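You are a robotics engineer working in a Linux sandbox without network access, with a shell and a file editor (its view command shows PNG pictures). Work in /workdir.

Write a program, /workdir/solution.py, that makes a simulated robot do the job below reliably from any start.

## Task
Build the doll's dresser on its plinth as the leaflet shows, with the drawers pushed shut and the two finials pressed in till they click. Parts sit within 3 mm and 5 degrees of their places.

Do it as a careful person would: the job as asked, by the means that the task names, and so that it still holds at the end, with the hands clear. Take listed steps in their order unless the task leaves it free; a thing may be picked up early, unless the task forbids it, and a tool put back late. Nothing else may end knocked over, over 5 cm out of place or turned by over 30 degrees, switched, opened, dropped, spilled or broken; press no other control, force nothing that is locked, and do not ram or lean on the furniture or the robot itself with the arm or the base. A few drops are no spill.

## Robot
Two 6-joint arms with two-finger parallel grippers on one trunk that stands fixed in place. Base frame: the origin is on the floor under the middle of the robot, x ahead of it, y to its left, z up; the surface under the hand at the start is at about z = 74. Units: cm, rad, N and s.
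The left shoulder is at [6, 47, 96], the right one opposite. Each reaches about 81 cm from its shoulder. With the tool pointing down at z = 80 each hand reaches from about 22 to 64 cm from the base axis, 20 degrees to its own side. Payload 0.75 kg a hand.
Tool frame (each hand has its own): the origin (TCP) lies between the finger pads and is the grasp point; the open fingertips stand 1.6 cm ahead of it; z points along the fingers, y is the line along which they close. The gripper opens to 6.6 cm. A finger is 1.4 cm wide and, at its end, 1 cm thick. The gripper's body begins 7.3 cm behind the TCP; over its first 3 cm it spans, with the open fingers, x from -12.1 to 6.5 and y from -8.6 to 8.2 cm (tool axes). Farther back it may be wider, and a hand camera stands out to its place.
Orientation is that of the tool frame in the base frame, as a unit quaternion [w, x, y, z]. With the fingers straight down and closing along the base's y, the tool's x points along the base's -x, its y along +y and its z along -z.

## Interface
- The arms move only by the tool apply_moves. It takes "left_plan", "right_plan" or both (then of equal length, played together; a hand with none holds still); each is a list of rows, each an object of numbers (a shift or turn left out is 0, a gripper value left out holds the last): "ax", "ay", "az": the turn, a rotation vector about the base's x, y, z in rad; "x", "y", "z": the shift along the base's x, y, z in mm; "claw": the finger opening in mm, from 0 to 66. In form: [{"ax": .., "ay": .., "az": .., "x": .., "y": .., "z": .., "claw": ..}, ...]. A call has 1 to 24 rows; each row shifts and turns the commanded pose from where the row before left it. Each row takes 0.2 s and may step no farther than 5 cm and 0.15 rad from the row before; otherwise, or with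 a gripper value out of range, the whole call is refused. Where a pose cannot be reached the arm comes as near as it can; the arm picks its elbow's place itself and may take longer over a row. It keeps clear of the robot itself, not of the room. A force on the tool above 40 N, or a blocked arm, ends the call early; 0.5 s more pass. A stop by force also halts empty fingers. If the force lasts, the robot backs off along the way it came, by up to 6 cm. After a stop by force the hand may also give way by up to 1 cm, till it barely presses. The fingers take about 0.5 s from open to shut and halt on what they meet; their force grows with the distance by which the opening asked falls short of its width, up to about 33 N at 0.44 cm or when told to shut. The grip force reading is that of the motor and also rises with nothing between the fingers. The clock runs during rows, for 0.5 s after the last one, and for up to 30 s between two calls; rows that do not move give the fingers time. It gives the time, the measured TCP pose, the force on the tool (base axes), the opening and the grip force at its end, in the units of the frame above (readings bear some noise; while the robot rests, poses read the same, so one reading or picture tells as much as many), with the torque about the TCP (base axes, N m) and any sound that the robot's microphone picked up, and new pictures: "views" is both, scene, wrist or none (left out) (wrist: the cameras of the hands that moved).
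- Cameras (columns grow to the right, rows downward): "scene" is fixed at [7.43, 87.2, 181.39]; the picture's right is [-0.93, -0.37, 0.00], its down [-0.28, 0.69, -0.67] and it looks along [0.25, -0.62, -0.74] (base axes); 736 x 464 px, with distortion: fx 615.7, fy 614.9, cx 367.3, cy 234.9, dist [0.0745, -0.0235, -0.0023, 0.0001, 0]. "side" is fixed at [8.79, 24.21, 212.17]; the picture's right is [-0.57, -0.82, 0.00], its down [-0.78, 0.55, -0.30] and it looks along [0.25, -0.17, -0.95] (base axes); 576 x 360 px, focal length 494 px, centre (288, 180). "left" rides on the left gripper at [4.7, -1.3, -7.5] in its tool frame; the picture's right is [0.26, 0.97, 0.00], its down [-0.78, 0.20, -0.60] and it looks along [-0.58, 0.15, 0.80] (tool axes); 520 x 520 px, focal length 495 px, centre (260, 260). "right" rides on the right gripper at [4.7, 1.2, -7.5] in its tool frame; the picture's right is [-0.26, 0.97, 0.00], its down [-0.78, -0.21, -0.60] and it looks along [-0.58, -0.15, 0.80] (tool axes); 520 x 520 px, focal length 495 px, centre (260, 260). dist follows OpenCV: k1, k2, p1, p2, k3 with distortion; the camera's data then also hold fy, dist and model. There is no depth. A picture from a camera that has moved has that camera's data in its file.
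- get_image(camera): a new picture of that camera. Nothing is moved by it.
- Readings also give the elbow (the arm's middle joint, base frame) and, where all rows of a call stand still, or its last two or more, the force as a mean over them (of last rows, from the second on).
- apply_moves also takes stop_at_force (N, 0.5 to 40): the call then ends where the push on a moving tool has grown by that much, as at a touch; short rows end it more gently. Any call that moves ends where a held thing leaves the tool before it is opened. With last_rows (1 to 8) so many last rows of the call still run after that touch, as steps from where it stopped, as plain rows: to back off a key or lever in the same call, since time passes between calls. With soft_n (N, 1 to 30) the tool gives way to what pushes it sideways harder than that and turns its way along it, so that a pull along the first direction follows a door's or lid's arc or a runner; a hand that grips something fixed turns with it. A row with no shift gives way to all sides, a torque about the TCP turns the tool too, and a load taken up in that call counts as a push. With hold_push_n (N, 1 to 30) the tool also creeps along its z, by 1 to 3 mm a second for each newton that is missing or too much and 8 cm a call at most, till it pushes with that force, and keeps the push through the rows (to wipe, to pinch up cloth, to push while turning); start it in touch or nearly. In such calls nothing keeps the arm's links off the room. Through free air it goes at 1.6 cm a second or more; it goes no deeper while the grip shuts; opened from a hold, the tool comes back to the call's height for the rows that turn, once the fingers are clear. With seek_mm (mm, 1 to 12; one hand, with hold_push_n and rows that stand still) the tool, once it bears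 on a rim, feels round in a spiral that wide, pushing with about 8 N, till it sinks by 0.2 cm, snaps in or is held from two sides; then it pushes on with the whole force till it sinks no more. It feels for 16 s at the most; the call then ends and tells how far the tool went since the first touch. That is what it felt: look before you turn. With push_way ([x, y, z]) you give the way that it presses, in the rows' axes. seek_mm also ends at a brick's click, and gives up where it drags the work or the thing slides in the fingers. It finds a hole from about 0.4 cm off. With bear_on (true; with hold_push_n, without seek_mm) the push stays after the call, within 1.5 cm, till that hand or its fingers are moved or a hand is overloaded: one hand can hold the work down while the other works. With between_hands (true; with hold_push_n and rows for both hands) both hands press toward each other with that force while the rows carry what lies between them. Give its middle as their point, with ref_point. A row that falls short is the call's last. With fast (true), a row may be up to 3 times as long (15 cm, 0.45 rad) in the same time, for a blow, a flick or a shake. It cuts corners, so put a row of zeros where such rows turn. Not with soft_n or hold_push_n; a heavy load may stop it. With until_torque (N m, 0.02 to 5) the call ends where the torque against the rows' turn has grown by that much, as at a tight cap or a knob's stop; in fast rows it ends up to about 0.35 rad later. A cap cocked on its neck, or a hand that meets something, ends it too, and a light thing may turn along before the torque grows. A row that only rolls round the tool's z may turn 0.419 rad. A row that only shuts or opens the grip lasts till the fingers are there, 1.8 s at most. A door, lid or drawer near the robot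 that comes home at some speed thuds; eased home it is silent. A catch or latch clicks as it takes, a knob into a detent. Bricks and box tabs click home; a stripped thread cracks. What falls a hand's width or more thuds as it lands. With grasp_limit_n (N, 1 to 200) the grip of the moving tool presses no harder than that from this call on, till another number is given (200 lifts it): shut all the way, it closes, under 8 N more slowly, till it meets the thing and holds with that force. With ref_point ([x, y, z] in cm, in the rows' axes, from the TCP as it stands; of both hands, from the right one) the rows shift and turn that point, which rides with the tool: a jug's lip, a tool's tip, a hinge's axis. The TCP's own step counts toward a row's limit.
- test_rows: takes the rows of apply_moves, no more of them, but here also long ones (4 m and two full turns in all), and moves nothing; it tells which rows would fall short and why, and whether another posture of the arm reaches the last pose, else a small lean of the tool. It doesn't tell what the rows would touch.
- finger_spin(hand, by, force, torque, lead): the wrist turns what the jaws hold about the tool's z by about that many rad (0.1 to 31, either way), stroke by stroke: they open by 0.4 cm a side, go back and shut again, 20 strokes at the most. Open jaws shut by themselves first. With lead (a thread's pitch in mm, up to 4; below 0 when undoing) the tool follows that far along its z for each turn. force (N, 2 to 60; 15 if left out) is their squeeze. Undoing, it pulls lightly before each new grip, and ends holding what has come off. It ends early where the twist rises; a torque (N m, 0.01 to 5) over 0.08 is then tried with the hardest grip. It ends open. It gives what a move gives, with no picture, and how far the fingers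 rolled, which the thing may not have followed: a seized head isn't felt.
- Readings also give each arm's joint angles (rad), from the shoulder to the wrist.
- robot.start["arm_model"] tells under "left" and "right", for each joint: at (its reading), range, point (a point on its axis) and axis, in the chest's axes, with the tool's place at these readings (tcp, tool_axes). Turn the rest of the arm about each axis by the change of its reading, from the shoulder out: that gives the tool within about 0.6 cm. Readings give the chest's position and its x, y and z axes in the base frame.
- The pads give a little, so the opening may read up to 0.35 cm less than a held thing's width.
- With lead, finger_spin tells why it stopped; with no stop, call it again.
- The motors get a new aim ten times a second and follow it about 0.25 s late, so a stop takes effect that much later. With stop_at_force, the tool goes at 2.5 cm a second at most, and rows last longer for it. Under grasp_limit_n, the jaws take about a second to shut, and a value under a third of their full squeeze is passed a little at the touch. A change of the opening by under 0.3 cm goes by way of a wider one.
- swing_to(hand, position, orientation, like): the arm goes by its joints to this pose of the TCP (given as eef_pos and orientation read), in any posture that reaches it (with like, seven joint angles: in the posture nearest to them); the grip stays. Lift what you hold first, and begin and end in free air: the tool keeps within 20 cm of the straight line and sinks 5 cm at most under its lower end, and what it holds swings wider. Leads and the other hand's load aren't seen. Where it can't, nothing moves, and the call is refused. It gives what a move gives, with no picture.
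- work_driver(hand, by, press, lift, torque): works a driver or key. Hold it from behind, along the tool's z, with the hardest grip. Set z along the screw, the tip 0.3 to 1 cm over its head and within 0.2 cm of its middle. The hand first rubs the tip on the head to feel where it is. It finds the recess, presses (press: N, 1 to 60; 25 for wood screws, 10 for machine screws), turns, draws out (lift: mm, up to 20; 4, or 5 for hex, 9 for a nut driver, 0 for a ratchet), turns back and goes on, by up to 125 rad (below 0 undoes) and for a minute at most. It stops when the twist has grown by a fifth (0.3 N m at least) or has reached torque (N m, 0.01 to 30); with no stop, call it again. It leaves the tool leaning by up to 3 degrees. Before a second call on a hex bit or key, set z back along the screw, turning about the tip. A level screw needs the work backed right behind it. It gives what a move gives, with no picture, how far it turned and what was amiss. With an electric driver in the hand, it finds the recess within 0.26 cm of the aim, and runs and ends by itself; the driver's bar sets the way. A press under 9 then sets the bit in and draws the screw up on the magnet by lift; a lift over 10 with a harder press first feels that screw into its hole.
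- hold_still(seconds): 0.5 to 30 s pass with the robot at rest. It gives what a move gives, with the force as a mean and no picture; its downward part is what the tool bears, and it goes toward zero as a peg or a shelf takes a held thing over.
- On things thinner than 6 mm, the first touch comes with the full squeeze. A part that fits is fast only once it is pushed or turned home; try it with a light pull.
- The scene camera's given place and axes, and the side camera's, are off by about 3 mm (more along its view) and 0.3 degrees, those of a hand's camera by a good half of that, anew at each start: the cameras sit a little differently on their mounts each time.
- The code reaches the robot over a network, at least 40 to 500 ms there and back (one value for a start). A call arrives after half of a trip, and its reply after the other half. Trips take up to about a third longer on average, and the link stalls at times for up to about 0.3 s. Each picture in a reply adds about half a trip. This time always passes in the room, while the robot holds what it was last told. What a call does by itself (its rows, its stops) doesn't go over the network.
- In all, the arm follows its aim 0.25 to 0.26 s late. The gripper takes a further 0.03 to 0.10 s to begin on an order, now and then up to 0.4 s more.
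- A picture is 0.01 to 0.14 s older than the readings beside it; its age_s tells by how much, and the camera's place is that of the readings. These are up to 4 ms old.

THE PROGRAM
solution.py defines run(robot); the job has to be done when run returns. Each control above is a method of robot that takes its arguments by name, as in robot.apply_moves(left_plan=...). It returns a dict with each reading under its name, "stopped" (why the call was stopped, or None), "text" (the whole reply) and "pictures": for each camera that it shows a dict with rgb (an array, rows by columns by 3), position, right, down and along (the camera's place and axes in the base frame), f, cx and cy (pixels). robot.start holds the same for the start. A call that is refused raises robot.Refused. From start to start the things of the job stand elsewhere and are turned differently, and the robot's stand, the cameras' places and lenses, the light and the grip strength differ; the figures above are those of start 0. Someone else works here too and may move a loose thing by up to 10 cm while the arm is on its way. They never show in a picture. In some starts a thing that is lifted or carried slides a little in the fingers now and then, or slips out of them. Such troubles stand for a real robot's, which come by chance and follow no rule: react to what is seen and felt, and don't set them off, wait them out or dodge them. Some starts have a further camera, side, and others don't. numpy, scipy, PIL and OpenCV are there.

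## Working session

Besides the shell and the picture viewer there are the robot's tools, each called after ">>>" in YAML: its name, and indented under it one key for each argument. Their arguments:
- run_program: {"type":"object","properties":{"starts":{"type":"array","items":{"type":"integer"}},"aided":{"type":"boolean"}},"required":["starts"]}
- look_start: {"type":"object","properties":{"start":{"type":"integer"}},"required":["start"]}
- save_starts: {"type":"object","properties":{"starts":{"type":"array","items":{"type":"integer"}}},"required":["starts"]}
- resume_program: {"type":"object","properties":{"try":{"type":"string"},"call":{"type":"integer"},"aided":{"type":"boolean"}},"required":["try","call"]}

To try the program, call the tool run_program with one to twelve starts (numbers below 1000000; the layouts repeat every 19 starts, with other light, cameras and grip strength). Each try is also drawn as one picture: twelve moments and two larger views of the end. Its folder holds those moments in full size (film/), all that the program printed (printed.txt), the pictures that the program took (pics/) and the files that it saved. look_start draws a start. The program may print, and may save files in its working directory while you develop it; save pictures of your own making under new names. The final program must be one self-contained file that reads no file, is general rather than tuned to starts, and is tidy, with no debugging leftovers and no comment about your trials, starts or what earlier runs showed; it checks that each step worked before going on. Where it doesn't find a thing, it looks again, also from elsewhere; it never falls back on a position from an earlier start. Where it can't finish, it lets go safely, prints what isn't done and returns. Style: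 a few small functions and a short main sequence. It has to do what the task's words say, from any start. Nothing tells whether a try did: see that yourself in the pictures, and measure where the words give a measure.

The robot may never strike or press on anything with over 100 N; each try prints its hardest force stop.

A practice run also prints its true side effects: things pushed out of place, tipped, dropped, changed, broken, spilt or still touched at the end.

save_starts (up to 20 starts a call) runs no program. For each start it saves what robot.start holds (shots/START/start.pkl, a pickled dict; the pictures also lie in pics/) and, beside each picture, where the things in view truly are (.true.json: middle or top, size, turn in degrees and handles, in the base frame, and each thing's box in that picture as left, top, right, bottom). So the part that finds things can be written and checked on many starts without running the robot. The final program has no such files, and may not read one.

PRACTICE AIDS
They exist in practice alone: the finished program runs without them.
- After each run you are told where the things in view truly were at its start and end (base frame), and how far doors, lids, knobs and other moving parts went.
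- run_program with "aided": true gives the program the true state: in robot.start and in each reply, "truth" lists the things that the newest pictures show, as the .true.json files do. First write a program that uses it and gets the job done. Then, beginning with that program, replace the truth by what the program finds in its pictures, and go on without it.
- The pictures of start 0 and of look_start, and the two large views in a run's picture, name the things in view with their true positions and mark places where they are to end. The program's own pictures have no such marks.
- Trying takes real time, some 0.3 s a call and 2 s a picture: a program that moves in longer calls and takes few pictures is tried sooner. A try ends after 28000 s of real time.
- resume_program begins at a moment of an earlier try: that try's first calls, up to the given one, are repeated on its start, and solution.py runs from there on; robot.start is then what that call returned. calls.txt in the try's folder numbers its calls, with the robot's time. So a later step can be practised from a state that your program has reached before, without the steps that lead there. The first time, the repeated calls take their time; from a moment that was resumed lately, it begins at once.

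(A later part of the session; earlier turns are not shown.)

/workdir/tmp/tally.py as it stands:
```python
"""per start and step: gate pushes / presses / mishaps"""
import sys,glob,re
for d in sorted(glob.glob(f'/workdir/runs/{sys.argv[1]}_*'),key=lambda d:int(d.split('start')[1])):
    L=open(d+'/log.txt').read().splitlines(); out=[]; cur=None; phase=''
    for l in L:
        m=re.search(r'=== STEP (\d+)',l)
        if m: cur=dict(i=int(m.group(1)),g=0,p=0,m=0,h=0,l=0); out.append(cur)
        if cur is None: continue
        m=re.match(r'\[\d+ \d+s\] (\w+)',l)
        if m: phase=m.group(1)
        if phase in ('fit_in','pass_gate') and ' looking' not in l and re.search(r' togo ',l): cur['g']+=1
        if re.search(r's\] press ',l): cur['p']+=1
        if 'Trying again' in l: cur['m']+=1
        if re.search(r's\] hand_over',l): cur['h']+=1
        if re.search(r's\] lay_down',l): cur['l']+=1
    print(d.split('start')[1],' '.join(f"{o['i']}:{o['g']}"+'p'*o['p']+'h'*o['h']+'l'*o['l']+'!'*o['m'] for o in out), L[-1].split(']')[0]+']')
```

>>> run_program:
  starts: [128,129,130,131,132,133,134,135,136,137,138,139]
  aided: false

```text
start 128: the program ran to its end; ended at 1428 s after 587 calls; force stops 0; side effects: none; picture: runs/026_start128/film.png
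truly, at the start (base frame, cm): cupboard side middle [32.7, 15.0, 81.1], turned -90.0 degrees; cupboard side middle [32.7, 19.7, 81.1], turned -90.0 degrees; cupboard side middle [32.7, 24.4, 81.1], turned -90.0 degrees; drawer shelf middle [45.5, -15.7, 77.6], turned -90.0 degrees; dresser worktop middle [54.2, -15.7, 77.8], turned -90.0 degrees; back panel middle [55.8, 28.0, 85.0], turned -90.0 degrees; red doll drawer middle [30.6, 7.1, 78.0], turned -171.0 degrees; red doll drawer middle [40.0, 8.8, 78.0], turned 110.0 degrees; blue doll drawer middle [40.5, -28.3, 78.0], turned -90.0 degrees; blue doll drawer middle [31.5, -28.3, 78.0], turned -90.0 degrees; rack side middle [32.4, 29.5, 81.6], turned -90.0 degrees; rack side middle [32.4, 34.0, 81.6], turned -90.0 degrees; plate shelf middle [31.5, -15.7, 77.6], turned -90.0 degrees; plate shelf middle [49.9, 24.0, 77.6], turned -90.0 degrees; cornice middle [38.0, -15.7, 77.8], turned -90.0 degrees; finial middle [49.5, -28.3, 78.3], turned -90.0 degrees
truly, at the end (base frame, cm): cupboard side middle [48.7, 2.5, 81.4], turned -90.0 degrees; cupboard side middle [48.7, -3.7, 81.4], turned -90.0 degrees; cupboard side middle [48.7, 8.7, 81.4], turned -90.0 degrees; drawer shelf middle [48.7, 2.5, 81.4], turned -90.0 degrees; dresser worktop middle [49.1, 2.5, 85.4], turned -90.0 degrees; back panel middle [51.3, 2.5, 85.4], turned -90.0 degrees; red doll drawer middle [48.1, -0.6, 79.4], turned -90.0 degrees; red doll drawer middle [48.1, 5.6, 79.4], turned -90.0 degrees; blue doll drawer middle [48.1, -0.6, 83.2], turned -90.0 degrees; blue doll drawer middle [48.1, 5.6, 83.2], turned -90.0 degrees; rack side middle [49.8, -3.7, 89.9], turned -90.0 degrees; rack side middle [49.8, 8.7, 89.9], turned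 -90.0 degrees; plate shelf middle [49.8, 2.5, 88.6], turned -90.0 degrees; plate shelf middle [49.8, 2.5, 91.4], turned -90.0 degrees; cornice middle [49.9, 2.5, 94.4], turned -90.0 degrees; finial middle [49.9, 6.5, 95.7], turned -110.0 degrees
[587 1428s] real 3450 cpu 296 step 16 | The dresser is built.

start 129: the program ran to its end; ended at 1960 s after 731 calls; force stops 0; side effects: none; picture: runs/026_start129/film.png
truly, at the start (base frame, cm): cupboard side middle [37.7, 25.0, 81.1], turned -90.0 degrees; cupboard side middle [37.7, 29.7, 81.1], turned -90.0 degrees; cupboard side middle [37.7, 34.4, 81.1], turned -90.0 degrees; drawer shelf middle [50.5, -5.7, 77.6], turned -90.0 degrees; dresser worktop middle [59.2, -5.7, 77.8], turned -90.0 degrees; back panel middle [60.8, 38.0, 85.0], turned -90.0 degrees; red doll drawer middle [41.4, 8.6, 78.0], turned -114.0 degrees; red doll drawer middle [42.8, 43.6, 78.0], turned 90.0 degrees; blue doll drawer middle [45.5, -18.3, 78.0], turned -90.0 degrees; blue doll drawer middle [37.5, -18.1, 78.0], turned 25.0 degrees; rack side middle [37.4, 39.5, 81.6], turned -90.0 degrees; rack side middle [37.4, 44.0, 81.6], turned -90.0 degrees; plate shelf middle [36.5, -5.7, 77.6], turned -90.0 degrees; plate shelf middle [54.9, 34.0, 77.6], turned -90.0 degrees; cornice middle [43.0, -5.7, 77.8], turned -90.0 degrees; finial middle [54.5, -18.3, 78.3], turned -90.0 degrees
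truly, at the end (base frame, cm): cupboard side middle [53.7, 6.3, 81.4], turned -90.0 degrees; cupboard side middle [53.7, 12.5, 81.4], turned -90.0 degrees; cupboard side middle [53.7, 18.7, 81.4], turned -90.0 degrees; drawer shelf middle [53.7, 12.5, 81.4], turned -90.0 degrees; dresser worktop middle [54.0, 12.5, 85.4], turned -90.0 degrees; back panel middle [56.3, 12.5, 85.4], turned -90.0 degrees; red doll drawer middle [53.1, 15.6, 79.4], turned -90.0 degrees; red doll drawer middle [53.1, 9.4, 79.4], turned -90.0 degrees; blue doll drawer middle [53.1, 9.4, 83.2], turned -90.0 degrees; blue doll drawer middle [53.0, 15.6, 83.2], turned -89.0 degrees; rack side middle [54.7, 6.2, 89.9], turned -90.0 degrees; rack side middle [54.8, 18.6, 89.9], turned -90.0 degrees; plate shelf middle [54.7, 12.4, 88.6], turned -90.0 degrees; plate shelf middle [54.7, 12.4, 91.4], turned -90.0 degrees; cornice middle [54.9, 12.4, 94.4], turned -90.0 degrees; finial middle [54.9, 16.4, 95.7], turned -101.0 degrees
[731 1960s] real 4902 cpu 511 step 16 | Trying again: the plate shelf has shifted in the fingers. | The dresser is built.

start 130: the program ran to its end; ended at 1892 s after 717 calls; force stops 0; side effects: none; picture: runs/026_start130/film.png
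truly, at the start (base frame, cm): cupboard side middle [37.7, 15.0, 81.1], turned -90.0 degrees; cupboard side middle [37.7, 19.7, 81.1], turned -90.0 degrees; cupboard side middle [37.7, 24.4, 81.1], turned -90.0 degrees; drawer shelf middle [50.5, -15.7, 77.6], turned -90.0 degrees; dresser worktop middle [59.2, -15.7, 77.8], turned -90.0 degrees; back panel middle [60.8, 28.0, 85.0], turned -90.0 degrees; red doll drawer middle [38.8, 8.9, 78.0], turned -175.0 degrees; red doll drawer middle [44.2, 32.7, 78.0], turned -87.0 degrees; blue doll drawer middle [45.1, -28.0, 78.0], turned 113.0 degrees; blue doll drawer middle [36.5, -28.3, 78.0], turned -90.0 degrees; rack side middle [37.4, 29.5, 81.6], turned -90.0 degrees; rack side middle [37.4, 34.0, 81.6], turned -90.0 degrees; plate shelf middle [36.5, -15.7, 77.6], turned -90.0 degrees; plate shelf middle [54.9, 24.0, 77.6], turned -90.0 degrees; cornice middle [43.0, -15.7, 77.8], turned -90.0 degrees; finial middle [54.5, -28.3, 78.3], turned -90.0 degrees
truly, at the end (base frame, cm): cupboard side middle [53.7, -3.7, 81.4], turned -90.0 degrees; cupboard side middle [53.7, 2.5, 81.4], turned -90.0 degrees; cupboard side middle [53.7, 8.7, 81.4], turned -90.0 degrees; drawer shelf middle [53.7, 2.5, 81.4], turned -90.0 degrees; dresser worktop middle [54.1, 2.4, 85.4], turned -90.0 degrees; back panel middle [56.3, 2.4, 85.4], turned -90.0 degrees; red doll drawer middle [53.1, -0.7, 79.4], turned -90.0 degrees; red doll drawer middle [53.1, 5.5, 79.4], turned -90.0 degrees; blue doll drawer middle [53.1, 5.5, 83.2], turned -90.0 degrees; blue doll drawer middle [53.1, -0.6, 83.2], turned -90.0 degrees; rack side middle [54.7, -3.8, 89.9], turned -90.0 degrees; rack side middle [54.7, 8.6, 89.9], turned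 -90.0 degrees; plate shelf middle [54.7, 2.4, 88.6], turned -90.0 degrees; plate shelf middle [54.7, 2.4, 91.4], turned -90.0 degrees; cornice middle [54.9, 2.4, 94.4], turned -90.0 degrees; finial middle [54.8, 6.4, 95.7], turned -110.0 degrees
[717 1892s] real 4422 cpu 353 step 16 | The dresser is built.

start 131: the program ran to its end; ended at 2035 s after 693 calls; force stops 0; side effects: none; picture: runs/026_start131/film.png
truly, at the start (base frame, cm): cupboard side middle [37.7, 25.0, 81.1], turned -90.0 degrees; cupboard side middle [37.7, 29.7, 81.1], turned -90.0 degrees; cupboard side middle [37.7, 34.4, 81.1], turned -90.0 degrees; drawer shelf middle [50.5, -5.7, 77.6], turned -90.0 degrees; dresser worktop middle [59.2, -5.7, 77.8], turned -90.0 degrees; back panel middle [60.8, 38.0, 85.0], turned -90.0 degrees; red doll drawer middle [45.6, 7.2, 78.0], turned 78.0 degrees; red doll drawer middle [41.0, 19.4, 78.0], turned -29.0 degrees; blue doll drawer middle [45.5, -18.3, 78.0], turned -90.0 degrees; blue doll drawer middle [36.5, -18.3, 78.0], turned -90.0 degrees; rack side middle [37.4, 39.5, 81.6], turned -90.0 degrees; rack side middle [37.4, 44.0, 81.6], turned -90.0 degrees; plate shelf middle [36.5, -5.7, 77.6], turned -90.0 degrees; plate shelf middle [54.9, 34.0, 77.6], turned -90.0 degrees; cornice middle [43.0, -5.7, 77.8], turned -90.0 degrees; finial middle [54.5, -18.3, 78.3], turned -90.0 degrees
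truly, at the end (base frame, cm): cupboard side middle [53.7, 6.3, 81.4], turned -90.0 degrees; cupboard side middle [53.7, 12.5, 81.4], turned -90.0 degrees; cupboard side middle [53.7, 18.7, 81.4], turned -90.0 degrees; drawer shelf middle [53.7, 12.5, 81.4], turned -90.0 degrees; dresser worktop middle [54.0, 12.5, 85.4], turned -90.0 degrees; back panel middle [56.2, 12.5, 85.4], turned -90.0 degrees; red doll drawer middle [53.1, 15.6, 79.4], turned -90.0 degrees; red doll drawer middle [53.1, 9.4, 79.4], turned -90.0 degrees; blue doll drawer middle [53.0, 9.4, 83.2], turned -90.0 degrees; blue doll drawer middle [53.1, 15.6, 83.2], turned -90.0 degrees; rack side middle [54.7, 6.3, 89.9], turned -90.0 degrees; rack side middle [54.8, 18.7, 89.9], turned -90.0 degrees; plate shelf middle [54.7, 12.5, 88.6], turned -90.0 degrees; plate shelf middle [54.7, 12.5, 91.4], turned -90.0 degrees; cornice middle [54.9, 12.5, 94.4], turned -90.0 degrees; finial middle [54.9, 16.5, 95.7], turned -84.0 degrees
[693 2035s] real 4690 cpu 458 step 16 | The dresser is built.

start 132: the program ran to its end; ended at 2054 s after 702 calls; force stops 0; side effects: none; picture: runs/026_start132/film.png
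truly, at the start (base frame, cm): cupboard side middle [42.7, 20.0, 81.1], turned -90.0 degrees; cupboard side middle [42.7, 24.7, 81.1], turned -90.0 degrees; cupboard side middle [42.7, 29.4, 81.1], turned -90.0 degrees; drawer shelf middle [55.5, -10.7, 77.6], turned -90.0 degrees; dresser worktop middle [64.2, -10.7, 77.8], turned -90.0 degrees; back panel middle [65.8, 33.0, 85.0], turned -90.0 degrees; red doll drawer middle [42.9, 5.7, 78.0], turned -113.0 degrees; red doll drawer middle [50.5, 32.4, 78.0], turned 6.0 degrees; blue doll drawer middle [49.2, -23.6, 78.0], turned 167.0 degrees; blue doll drawer middle [40.5, -24.0, 78.0], turned -171.0 degrees; rack side middle [42.4, 34.5, 81.6], turned -90.0 degrees; rack side middle [42.4, 39.0, 81.6], turned -90.0 degrees; plate shelf middle [41.5, -10.7, 77.6], turned -90.0 degrees; plate shelf middle [59.9, 29.0, 77.6], turned -90.0 degrees; cornice middle [48.0, -10.7, 77.8], turned -90.0 degrees; finial middle [59.5, -23.3, 78.3], turned -90.0 degrees
truly, at the end (base frame, cm): cupboard side middle [58.7, 1.2, 81.4], turned -90.0 degrees; cupboard side middle [58.7, 7.5, 81.4], turned -90.0 degrees; cupboard side middle [58.7, 13.7, 81.4], turned -90.0 degrees; drawer shelf middle [58.7, 7.4, 81.4], turned -90.0 degrees; dresser worktop middle [59.1, 7.4, 85.4], turned -90.0 degrees; back panel middle [61.3, 7.4, 85.4], turned -90.0 degrees; red doll drawer middle [58.1, 10.5, 79.4], turned -90.0 degrees; red doll drawer middle [58.1, 4.3, 79.4], turned -90.0 degrees; blue doll drawer middle [58.1, 10.6, 83.2], turned -90.0 degrees; blue doll drawer middle [58.1, 4.4, 83.2], turned -90.0 degrees; rack side middle [59.8, 1.2, 89.9], turned -90.0 degrees; rack side middle [59.8, 13.6, 89.9], turned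 -90.0 degrees; plate shelf middle [59.8, 7.4, 88.6], turned -90.0 degrees; plate shelf middle [59.8, 7.5, 91.4], turned -90.0 degrees; cornice middle [59.9, 7.4, 94.4], turned -90.0 degrees; finial middle [59.9, 11.4, 95.7], turned -84.0 degrees
[702 2054s] real 4791 cpu 580 step 16 | Trying again: the left arm does not get there. | Trying again: the left arm stopped: stopped in row 11 (left hand): the held thing left the tool; the commanded pose is now the measured one. | The dresser is built.

start 133: the program ran to its end; ended at 1736 s after 654 calls; force stops 0; side effects: none; picture: runs/026_start133/film.png
truly, at the start (base frame, cm): cupboard side middle [37.7, 20.0, 81.1], turned -90.0 degrees; cupboard side middle [37.7, 24.7, 81.1], turned -90.0 degrees; cupboard side middle [37.7, 29.4, 81.1], turned -90.0 degrees; drawer shelf middle [50.5, -10.7, 77.6], turned -90.0 degrees; dresser worktop middle [59.2, -10.7, 77.8], turned -90.0 degrees; back panel middle [60.8, 33.0, 85.0], turned -90.0 degrees; red doll drawer middle [44.5, 11.7, 78.0], turned -108.0 degrees; red doll drawer middle [46.3, 29.0, 78.0], turned -63.0 degrees; blue doll drawer middle [45.5, -23.3, 78.0], turned -90.0 degrees; blue doll drawer middle [36.5, -23.3, 78.0], turned -90.0 degrees; rack side middle [37.4, 34.5, 81.6], turned -90.0 degrees; rack side middle [37.4, 39.0, 81.6], turned -90.0 degrees; plate shelf middle [36.5, -10.7, 77.6], turned -90.0 degrees; plate shelf middle [54.9, 29.0, 77.6], turned -90.0 degrees; cornice middle [43.0, -10.7, 77.8], turned -90.0 degrees; finial middle [54.5, -23.3, 78.3], turned -90.0 degrees
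truly, at the end (base frame, cm): cupboard side middle [53.7, 1.3, 81.4], turned -90.0 degrees; cupboard side middle [53.7, 7.5, 81.4], turned -90.0 degrees; cupboard side middle [53.7, 13.7, 81.4], turned -90.0 degrees; drawer shelf middle [53.7, 7.5, 81.4], turned -90.0 degrees; dresser worktop middle [54.1, 7.5, 85.4], turned -90.0 degrees; back panel middle [56.3, 7.5, 85.4], turned -90.0 degrees; red doll drawer middle [53.1, 10.5, 79.4], turned -90.0 degrees; red doll drawer middle [53.1, 4.4, 79.4], turned -90.0 degrees; blue doll drawer middle [53.0, 4.4, 83.2], turned -90.0 degrees; blue doll drawer middle [53.1, 10.5, 83.2], turned -90.0 degrees; rack side middle [54.7, 1.3, 89.9], turned -90.0 degrees; rack side middle [54.7, 13.7, 89.9], turned -90.0 degrees; plate shelf middle [54.7, 7.4, 88.6], turned -90.0 degrees; plate shelf middle [54.7, 7.5, 91.4], turned -90.0 degrees; cornice middle [54.9, 7.4, 94.4], turned -90.0 degrees; finial middle [54.8, 11.4, 95.7], turned -130.0 degrees
[654 1736s] real 3771 cpu 294 step 16 | The dresser is built.

start 134: the program ran to its end; ended at 1832 s after 732 calls; force stops 0; side effects: none; picture: runs/026_start134/film.png
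truly, at the start (base frame, cm): cupboard side middle [32.7, 20.0, 81.1], turned -90.0 degrees; cupboard side middle [32.7, 24.7, 81.1], turned -90.0 degrees; cupboard side middle [32.7, 29.4, 81.1], turned -90.0 degrees; drawer shelf middle [45.5, -10.7, 77.6], turned -90.0 degrees; dresser worktop middle [54.2, -10.7, 77.8], turned -90.0 degrees; back panel middle [55.8, 33.0, 85.0], turned -90.0 degrees; red doll drawer middle [38.9, 13.7, 78.0], turned 41.0 degrees; red doll drawer middle [43.4, 28.6, 78.0], turned 104.0 degrees; blue doll drawer middle [38.4, 2.2, 78.0], turned 56.0 degrees; blue doll drawer middle [31.5, -23.3, 78.0], turned -90.0 degrees; rack side middle [32.4, 34.5, 81.6], turned -90.0 degrees; rack side middle [32.4, 39.0, 81.6], turned -90.0 degrees; plate shelf middle [31.5, -10.7, 77.6], turned -90.0 degrees; plate shelf middle [49.9, 29.0, 77.6], turned -90.0 degrees; cornice middle [38.0, -10.7, 77.8], turned -90.0 degrees; finial middle [49.5, -23.3, 78.3], turned -90.0 degrees
truly, at the end (base frame, cm): cupboard side middle [48.7, 1.3, 81.4], turned -90.0 degrees; cupboard side middle [48.7, 7.5, 81.4], turned -90.0 degrees; cupboard side middle [48.7, 13.7, 81.4], turned -90.0 degrees; drawer shelf middle [48.7, 7.5, 81.4], turned -90.0 degrees; dresser worktop middle [49.1, 7.5, 85.4], turned -90.0 degrees; back panel middle [51.3, 7.5, 85.4], turned -90.0 degrees; red doll drawer middle [48.1, 10.6, 79.4], turned -90.0 degrees; red doll drawer middle [48.1, 4.3, 79.4], turned -90.0 degrees; blue doll drawer middle [48.1, 4.4, 83.2], turned -90.0 degrees; blue doll drawer middle [48.1, 10.6, 83.2], turned -90.0 degrees; rack side middle [49.8, 1.3, 89.9], turned -90.0 degrees; rack side middle [49.7, 13.7, 89.9], turned -90.0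 degrees; plate shelf middle [49.7, 7.5, 88.6], turned -90.0 degrees; plate shelf middle [49.7, 7.5, 91.4], turned -90.0 degrees; cornice middle [49.9, 7.5, 94.4], turned -90.0 degrees; finial middle [49.8, 11.5, 95.7], turned -48.0 degrees
[732 1832s] real 4358 cpu 373 step 16 | Trying again: the left arm was held up. | Trying again: the blue drawer is not where it was. | The dresser is built.

start 135: the program ran to its end; ended at 1554 s after 665 calls; force stops 0; side effects: none; picture: runs/026_start135/film.png
truly, at the start (base frame, cm): cupboard side middle [32.7, 15.0, 81.1], turned -90.0 degrees; cupboard side middle [32.7, 19.7, 81.1], turned -90.0 degrees; cupboard side middle [32.7, 24.4, 81.1], turned -90.0 degrees; drawer shelf middle [45.5, -15.7, 77.6], turned -90.0 degrees; dresser worktop middle [54.2, -15.7, 77.8], turned -90.0 degrees; back panel middle [55.8, 28.0, 85.0], turned -90.0 degrees; red doll drawer middle [37.1, 7.7, 78.0], turned 8.0 degrees; red doll drawer middle [39.8, 31.4, 78.0], turned 120.0 degrees; blue doll drawer middle [43.9, -27.6, 78.0], turned -105.0 degrees; blue doll drawer middle [30.6, -27.6, 78.0], turned 75.0 degrees; rack side middle [32.4, 29.5, 81.6], turned -90.0 degrees; rack side middle [32.4, 34.0, 81.6], turned -90.0 degrees; plate shelf middle [31.5, -15.7, 77.6], turned -90.0 degrees; plate shelf middle [49.9, 24.0, 77.6], turned -90.0 degrees; cornice middle [38.0, -15.7, 77.8], turned -90.0 degrees; finial middle [49.5, -28.3, 78.3], turned -90.0 degrees
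truly, at the end (base frame, cm): cupboard side middle [48.7, -3.7, 81.4], turned -90.0 degrees; cupboard side middle [48.7, 2.5, 81.4], turned -90.0 degrees; cupboard side middle [48.7, 8.7, 81.4], turned -90.0 degrees; drawer shelf middle [48.7, 2.5, 81.4], turned -90.0 degrees; dresser worktop middle [49.1, 2.5, 85.4], turned -90.0 degrees; back panel middle [51.3, 2.5, 85.4], turned -90.0 degrees; red doll drawer middle [48.1, 5.6, 79.4], turned -90.0 degrees; red doll drawer middle [48.1, -0.6, 79.4], turned -90.0 degrees; blue doll drawer middle [48.1, 5.6, 83.2], turned -90.0 degrees; blue doll drawer middle [48.1, -0.6, 83.2], turned -90.0 degrees; rack side middle [49.8, -3.7, 89.9], turned -90.0 degrees; rack side middle [49.8, 8.7, 89.9], turned -90.0 degrees; plate shelf middle [49.8, 2.5, 88.6], turned -90.0 degrees; plate shelf middle [49.8, 2.5, 91.4], turned -90.0 degrees; cornice middle [50.0, 2.5, 94.4], turned -90.0 degrees; finial middle [49.9, 6.5, 95.7], turned -90.0 degrees
[665 1554s] real 3925 cpu 325 step 16 | The dresser is built.

start 136: the program ran to its end; ended at 2783 s after 887 calls; force stops 0; side effects: none; picture: runs/026_start136/film.png
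truly, at the start (base frame, cm): cupboard side middle [37.7, 25.0, 81.1], turned -90.0 degrees; cupboard side middle [37.7, 29.7, 81.1], turned -90.0 degrees; cupboard side middle [37.7, 34.4, 81.1], turned -90.0 degrees; drawer shelf middle [50.5, -5.7, 77.6], turned -90.0 degrees; dresser worktop middle [59.2, -5.7, 77.8], turned -90.0 degrees; back panel middle [60.8, 38.0, 85.0], turned -90.0 degrees; red doll drawer middle [38.2, 8.0, 78.0], turned -173.0 degrees; red doll drawer middle [47.5, 41.3, 78.0], turned -117.0 degrees; blue doll drawer middle [45.5, -18.3, 78.0], turned -90.0 degrees; blue doll drawer middle [36.5, -18.3, 78.0], turned -90.0 degrees; rack side middle [37.4, 39.5, 81.6], turned -90.0 degrees; rack side middle [37.4, 44.0, 81.6], turned -90.0 degrees; plate shelf middle [36.5, -5.7, 77.6], turned -90.0 degrees; plate shelf middle [54.9, 34.0, 77.6], turned -90.0 degrees; cornice middle [43.0, -5.7, 77.8], turned -90.0 degrees; finial middle [54.5, -18.3, 78.3], turned -90.0 degrees
truly, at the end (base frame, cm): cupboard side middle [53.7, 6.3, 81.4], turned -89.0 degrees; cupboard side middle [53.7, 12.5, 81.4], turned -89.0 degrees; cupboard side middle [53.6, 18.7, 81.4], turned -90.0 degrees; drawer shelf middle [53.7, 12.5, 81.4], turned -90.0 degrees; dresser worktop middle [54.0, 12.5, 85.4], turned -90.0 degrees; back panel middle [56.2, 12.4, 85.4], turned -90.0 degrees; red doll drawer middle [52.8, 9.4, 79.4], turned -90.0 degrees; red doll drawer middle [52.8, 15.6, 79.4], turned -89.0 degrees; blue doll drawer middle [53.0, 9.4, 83.2], turned -90.0 degrees; blue doll drawer middle [53.0, 15.6, 83.2], turned -90.0 degrees; rack side middle [50.6, -7.5, 77.4], turned 90.0 degrees; rack side middle [60.5, 1.2, 77.7], turned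 -114.0 degrees; plate shelf middle [46.3, 42.4, 77.7], turned 180.0 degrees; plate shelf middle [36.8, -14.5, 76.8], turned 122.0 degrees; cornice middle [43.1, -5.7, 77.8], turned -90.0 degrees; finial middle [54.5, -18.3, 78.3], turned -90.0 degrees
[887 2783s] real 6575 cpu 1082 step 0 | o be seen. | Trying again: no cupboard side is to be seen. | Trying again: the cupboard side is not to be seen in the right hand. | Trying again: there is no room to lay the cupboard side down. | Trying again: the cupboard side is not to be seen in the right hand. | Trying again: the cupboard side is not to be seen in the left hand. | Trying again: the left arm was held up. | Not done: cupboard side, red drawer, red drawer, rack side, rack side, plate shelf, plate shelf, cornice, finial, finial.

start 137: the program ran to its end; ended at 1680 s after 659 calls; force stops 0; side effects: none; picture: runs/026_start137/film.png
truly, at the start (base frame, cm): cupboard side middle [32.7, 30.0, 81.1], turned -90.0 degrees; cupboard side middle [32.7, 34.7, 81.1], turned -90.0 degrees; cupboard side middle [32.7, 39.4, 81.1], turned -90.0 degrees; drawer shelf middle [45.5, -0.7, 77.6], turned -90.0 degrees; dresser worktop middle [54.2, -0.7, 77.8], turned -90.0 degrees; back panel middle [55.8, 43.0, 85.0], turned -90.0 degrees; red doll drawer middle [32.1, 20.6, 78.0], turned 40.0 degrees; red doll drawer middle [39.6, 35.6, 78.0], turned 0.0 degrees; blue doll drawer middle [40.5, -13.3, 78.0], turned -90.0 degrees; blue doll drawer middle [31.5, -13.3, 78.0], turned -90.0 degrees; rack side middle [32.4, 44.5, 81.6], turned -90.0 degrees; rack side middle [32.4, 49.0, 81.6], turned -90.0 degrees; plate shelf middle [31.5, -0.7, 77.6], turned -90.0 degrees; plate shelf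 middle [49.9, 39.0, 77.6], turned -90.0 degrees; cornice middle [38.0, -0.7, 77.8], turned -90.0 degrees; finial middle [49.5, -13.3, 78.3], turned -90.0 degrees
truly, at the end (base frame, cm): cupboard side middle [48.7, 17.5, 81.4], turned -90.0 degrees; cupboard side middle [48.7, 23.7, 81.4], turned -90.0 degrees; cupboard side middle [48.7, 11.3, 81.4], turned -90.0 degrees; drawer shelf middle [48.7, 17.5, 81.4], turned -90.0 degrees; dresser worktop middle [49.1, 17.5, 85.4], turned -90.0 degrees; back panel middle [51.3, 17.5, 85.4], turned -90.0 degrees; red doll drawer middle [48.1, 20.6, 79.4], turned -90.0 degrees; red doll drawer middle [48.1, 14.4, 79.4], turned -90.0 degrees; blue doll drawer middle [48.1, 20.6, 83.2], turned -90.0 degrees; blue doll drawer middle [48.1, 14.4, 83.2], turned -90.0 degrees; rack side middle [49.8, 23.7, 89.9], turned -90.0 degrees; rack side middle [49.8, 11.3, 89.9], turned -90.0 degrees; plate shelf middle [49.8, 17.5, 88.6], turned -90.0 degrees; plate shelf middle [49.8, 17.5, 91.4], turned -90.0 degrees; cornice middle [50.0, 17.5, 94.4], turned -90.0 degrees; finial middle [49.9, 21.5, 95.7], turned -49.0 degrees
[659 1680s] real 4065 cpu 400 step 16 | Trying again: the blue drawer is not where it was. | The dresser is built.

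start 138: the program ran to its end; ended at 3288 s after 800 calls; force stops 0; side effects: none; picture: runs/026_start138/film.png
truly, at the start (base frame, cm): cupboard side middle [32.7, 15.0, 81.1], turned -90.0 degrees; cupboard side middle [32.7, 19.7, 81.1], turned -90.0 degrees; cupboard side middle [32.7, 24.4, 81.1], turned -90.0 degrees; drawer shelf middle [45.5, -15.7, 77.6], turned -90.0 degrees; dresser worktop middle [54.2, -15.7, 77.8], turned -90.0 degrees; back panel middle [55.8, 28.0, 85.0], turned -90.0 degrees; red doll drawer middle [43.2, 30.8, 78.0], turned -70.0 degrees; red doll drawer middle [40.3, 6.3, 78.0], turned -103.0 degrees; blue doll drawer middle [39.4, -2.2, 78.0], turned 120.0 degrees; blue doll drawer middle [30.7, -4.4, 78.0], turned -3.0 degrees; rack side middle [32.4, 29.5, 81.6], turned -90.0 degrees; rack side middle [32.4, 34.0, 81.6], turned -90.0 degrees; plate shelf middle [31.5, -15.7, 77.6], turned -90.0 degrees; plate shelf middle [49.9, 24.0, 77.6], turned -90.0 degrees; cornice middle [38.0, -15.7, 77.8], turned -90.0 degrees; finial middle [49.5, -28.3, 78.3], turned -90.0 degrees
truly, at the end (base frame, cm): cupboard side middle [49.1, 2.5, 81.8], turned -90.0 degrees; cupboard side middle [49.1, -3.7, 81.8], turned -90.0 degrees; cupboard side middle [49.1, 8.7, 81.8], turned -90.0 degrees; drawer shelf middle [49.0, 2.4, 81.8], turned -90.0 degrees; dresser worktop middle [50.1, 2.5, 85.7], turned -90.0 degrees; back panel middle [52.3, 2.4, 85.4], turned -90.0 degrees; red doll drawer middle [48.3, 5.6, 79.9], turned -90.0 degrees; red doll drawer middle [48.3, -0.6, 79.9], turned -90.0 degrees; blue doll drawer middle [48.9, -0.7, 83.7], turned -90.0 degrees; blue doll drawer middle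 [48.9, 5.5, 83.7], turned -90.0 degrees; rack side middle [43.5, -3.0, 79.4], turned -134.0 degrees; rack side middle [39.2, 6.8, 76.8], turned -36.0 degrees; plate shelf middle [41.0, 28.5, 77.7], turned 150.0 degrees; plate shelf middle [49.9, 24.0, 77.6], turned -90.0 degrees; cornice middle [38.1, -15.7, 77.8], turned -90.0 degrees; finial middle [49.5, -28.3, 78.3], turned -90.0 degrees
[800 3288s] real 7806 cpu 2164 step 2 | side is not in its place. | Trying again: the left arm was held up. | Trying again: the cupboard side is not where it was. | Trying again: no cupboard side is to be seen. | Trying again: no cupboard side is to be seen. | Trying again: the cupboard side is not where it was. | Trying again: the drawer shelf is not where it was. | Not done: cupboard side, drawer shelf, worktop, red drawer, red drawer, blue drawer, blue drawer, rack side, rack side, plate shelf, plate shelf, cornice, finial, finial.

start 139: the program ran to its end; ended at 2800 s after 961 calls; force stops 0; side effects: none; picture: runs/026_start139/film.png
truly, at the start (base frame, cm): cupboard side middle [42.7, 30.0, 81.1], turned -90.0 degrees; cupboard side middle [42.7, 34.7, 81.1], turned -90.0 degrees; cupboard side middle [42.7, 39.4, 81.1], turned -90.0 degrees; drawer shelf middle [55.5, -0.7, 77.6], turned -90.0 degrees; dresser worktop middle [64.2, -0.7, 77.8], turned -90.0 degrees; back panel middle [65.8, 43.0, 85.0], turned -90.0 degrees; red doll drawer middle [47.7, 14.1, 78.0], turned -105.0 degrees; red doll drawer middle [49.7, 45.7, 78.0], turned -112.0 degrees; blue doll drawer middle [50.5, -13.3, 78.0], turned -90.0 degrees; blue doll drawer middle [41.5, -13.3, 78.0], turned -90.0 degrees; rack side middle [42.4, 44.5, 81.6], turned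 -90.0 degrees; rack side middle [42.4, 49.0, 81.6], turned -90.0 degrees; plate shelf middle [41.5, -0.7, 77.6], turned -90.0 degrees; plate shelf middle [59.9, 39.0, 77.6], turned -90.0 degrees; cornice middle [48.0, -0.7, 77.8], turned -90.0 degrees; finial middle [59.5, -13.3, 78.3], turned -90.0 degrees
truly, at the end (base frame, cm): cupboard side middle [57.7, 12.0, 81.4], turned -88.0 degrees; cupboard side middle [57.5, 18.2, 81.4], turned -88.0 degrees; cupboard side middle [57.3, 24.4, 81.4], turned -88.0 degrees; drawer shelf middle [57.6, 18.2, 81.4], turned -88.0 degrees; dresser worktop middle [57.9, 18.2, 85.4], turned -88.0 degrees; back panel middle [60.1, 18.3, 85.4], turned 92.0 degrees; red doll drawer middle [57.0, 15.0, 79.4], turned -88.0 degrees; red doll drawer middle [56.8, 21.2, 79.4], turned -88.0 degrees; blue doll drawer middle [57.0, 15.1, 83.2], turned -88.0 degrees; blue doll drawer middle [56.8, 21.3, 83.2], turned -87.0 degrees; rack side middle [58.8, 12.0, 89.9], turned -88.0 degrees; rack side middle [58.4, 24.4, 89.9], turned -88.0 degrees; plate shelf middle [58.6, 18.2, 88.6], turned -88.0 degrees; plate shelf middle [58.6, 18.2, 91.4], turned -88.0 degrees; cornice middle [58.8, 18.2, 94.4], turned -88.0 degrees; finial middle [58.6, 22.2, 95.7], turned -95.0 degrees
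[961 2800s] real 6170 cpu 837 step 16 |  | Trying again: the left arm was held up. | Trying again: the left arm stopped: stopped in row 16 (left hand): the held thing left the tool; the commanded pose is now the measured one. | Trying again: no back panel is to be seen. | Trying again: the back panel has shifted in the fingers. | Trying again: no free way for the left arm. | Trying again: no free way for the left arm. | Trying again: no free way for the left arm. | Trying again: the left arm does not get there. | The dresser is built.
```

```bash
cd /workdir && python3 tmp/tally.py 026; for s in 136 138 139; do echo == $s; grep -E "PRINT|===" runs/026_start$s/log.txt | cut -c1-120 | sed -n '8,26p'; done
```

```text
128 0:2 1:2 2:2 3:4pl 4:2 5:5 6:2p 7:2p 8:2p 9:2p 10:2 11:2 12:3ph 13:3ph 14:2 15:2 16:2 [587 1428s]
129 0:2 1:2 2:2 3:3phh 4:2h 5:5 6:2pl 7:2p 8:2pl 9:2pl 10:3 11:2 12:3ph 13:5phh! 14:2 15:6l 16:2 [731 1960s]
130 0:2 1:2 2:2 3:3phhh 4:4 5:6 6:2p 7:2pl 8:2p 9:2pl 10:2h 11:3 12:3pph 13:5ph 14:2 15:2 16:2 [717 1892s]
131 0:2 1:2 2:2 3:3phh 4:2h 5:4 6:2pl 7:2p 8:2pl 9:2pl 10:2 11:2 12:3ph 13:3ph 14:2 15:4l 16:2 [693 2035s]
132 0:2 1:2 2:2 3:3ph 4:3h 5:5 6:2p 7:2p 8:2pl 9:2pl 10:3 11:1! 12:3ph 13:3ph! 14:2h 15:3l 16:1 [702 2054s]
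133 0:3 1:2 2:2 3:3pll 4:2h 5:4p 6:2p 7:2p 8:2p 9:2pl 10:2 11:2 12:3ph 13:3ph 14:2 15:2 16:2 [654 1736s]
134 0:7 1:2 2:2 3:3phl 4:2 5:5 6:2pll! 7:2p 8:2p 9:2pl! 10:2 11:3 12:4ph 13:7ph 14:2 15:6 16:3 [732 1832s]
135 0:2 1:2 2:4 3:4pl 4:2 5:4 6:2p 7:2p 8:2p 9:2p 10:13 11:3 12:3ph 13:3ph 14:2 15:2 16:2 [665 1554s]
136 0:3 1:2 2:3 3:6phhh 4:2h 5:4! 6:2p 7:2pl 8:2pl 9:2pl! 10:2 11:8 12:3ph 13:9hl!! 0:0hhhhll!!!!!! [887 2783s]
137 0:2 1:2 2:3 3:4p 4:2 5:5 6:2p 7:2p 8:2pl! 9:2pl 10:2 11:2 12:3ph 13:3ph 14:2 15:5 16:2 [659 1680s]
138 0:4 1:2 2:3 3:4pl! 4:2 5:5 6:2pl 7:2pl 8:2p 9:2p 10:2 11:3 12:5ph!!! 7:0l! 2:0!!!! [800 3288s]
139 0:2 1:2 2:2 3:5phhh! 4:2h 5:4hhhl!!!! 6:2pl 7:2pl 8:2pl 9:2pl 10:3!!!! 11:3 12:3ph 13:4phh 14:3 15:6l 16:2l [961 2800s]
== 136
[257 602s] === STEP 6 red drawer
[299 713s] === STEP 7 red drawer
[355 849s] === STEP 8 blue drawer
[407 982s] === STEP 9 blue drawer
[410 996s] PRINT Trying again: the blue drawer is not where it was.
[463 1138s] === STEP 10 rack side
[487 1200s] === STEP 11 rack side
[531 1286s] === STEP 12 plate shelf
[585 1421s] === STEP 13 plate shelf
[652 1603s] PRINT Trying again: the rack side is not in its place.
[739 2097s] PRINT Trying again: no cupboard side is to be seen.
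[739 2097s] === STEP 0 cupboard side
[780 2294s] PRINT Trying again: no cupboard side is to be seen.
[809 2425s] PRINT Trying again: the cupboard side is not to be seen in the right hand.
[817 2451s] PRINT Trying again: there is no room to lay the cupboard side down.
[827 2500s] PRINT Trying again: the cupboard side is not to be seen in the right hand.
[857 2632s] PRINT Trying again: the cupboard side is not to be seen in the left hand.
[868 2705s] PRINT Trying again: the left arm was held up.
[887 2783s] PRINT Not done: cupboard side, red drawer, red drawer, rack side, rack side, plate shelf, plate shelf, corni
== 138
[212 475s] === STEP 6 red drawer
[261 602s] === STEP 7 red drawer
[313 721s] === STEP 8 blue drawer
[346 804s] === STEP 9 blue drawer
[379 884s] === STEP 10 rack side
[405 953s] === STEP 11 rack side
[431 1005s] === STEP 12 plate shelf
[485 1144s] PRINT Trying again: the plate shelf is not in its joints.
[498 1181s] PRINT Trying again: the rack side is not in its place.
[514 1277s] PRINT Trying again: the left arm was held up.
[514 1277s] === STEP 7 red drawer
[551 1518s] PRINT Trying again: the cupboard side is not where it was.
[551 1518s] === STEP 2 cupboard side
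[639 2190s] PRINT Trying again: no cupboard side is to be seen.
[720 2650s] PRINT Trying again: no cupboard side is to be seen.
[747 2861s] PRINT Trying again: the cupboard side is not where it was.
[795 3260s] PRINT Trying again: the drawer shelf is not where it was.
[800 3288s] PRINT Not done: cupboard side, drawer shelf, worktop, red drawer, red drawer, blue drawer, blue drawer, rack
== 139
[235 624s] PRINT Trying again: the left arm was held up.
[237 629s] PRINT Trying again: the left arm stopped: stopped in row 16 (left hand): the held thing left the tool; the co
[282 825s] PRINT Trying again: no back panel is to be seen.
[330 1047s] PRINT Trying again: the back panel has shifted in the fingers.
[388 1204s] === STEP 6 red drawer
[444 1354s] === STEP 7 red drawer
[499 1492s] === STEP 8 blue drawer
[555 1649s] === STEP 9 blue drawer
[614 1805s] === STEP 10 rack side
[616 1818s] PRINT Trying again: no free way for the left arm.
[617 1825s] PRINT Trying again: no free way for the left arm.
[620 1842s] PRINT Trying again: no free way for the left arm.
[635 1886s] PRINT Trying again: the left arm does not get there.
[658 1941s] === STEP 11 rack side
[684 1994s] === STEP 12 plate shelf
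[742 2138s] === STEP 13 plate shelf
[814 2321s] === STEP 14 cornice
[847 2395s] === STEP 15 finial
[906 2605s] === STEP 16 finial
```

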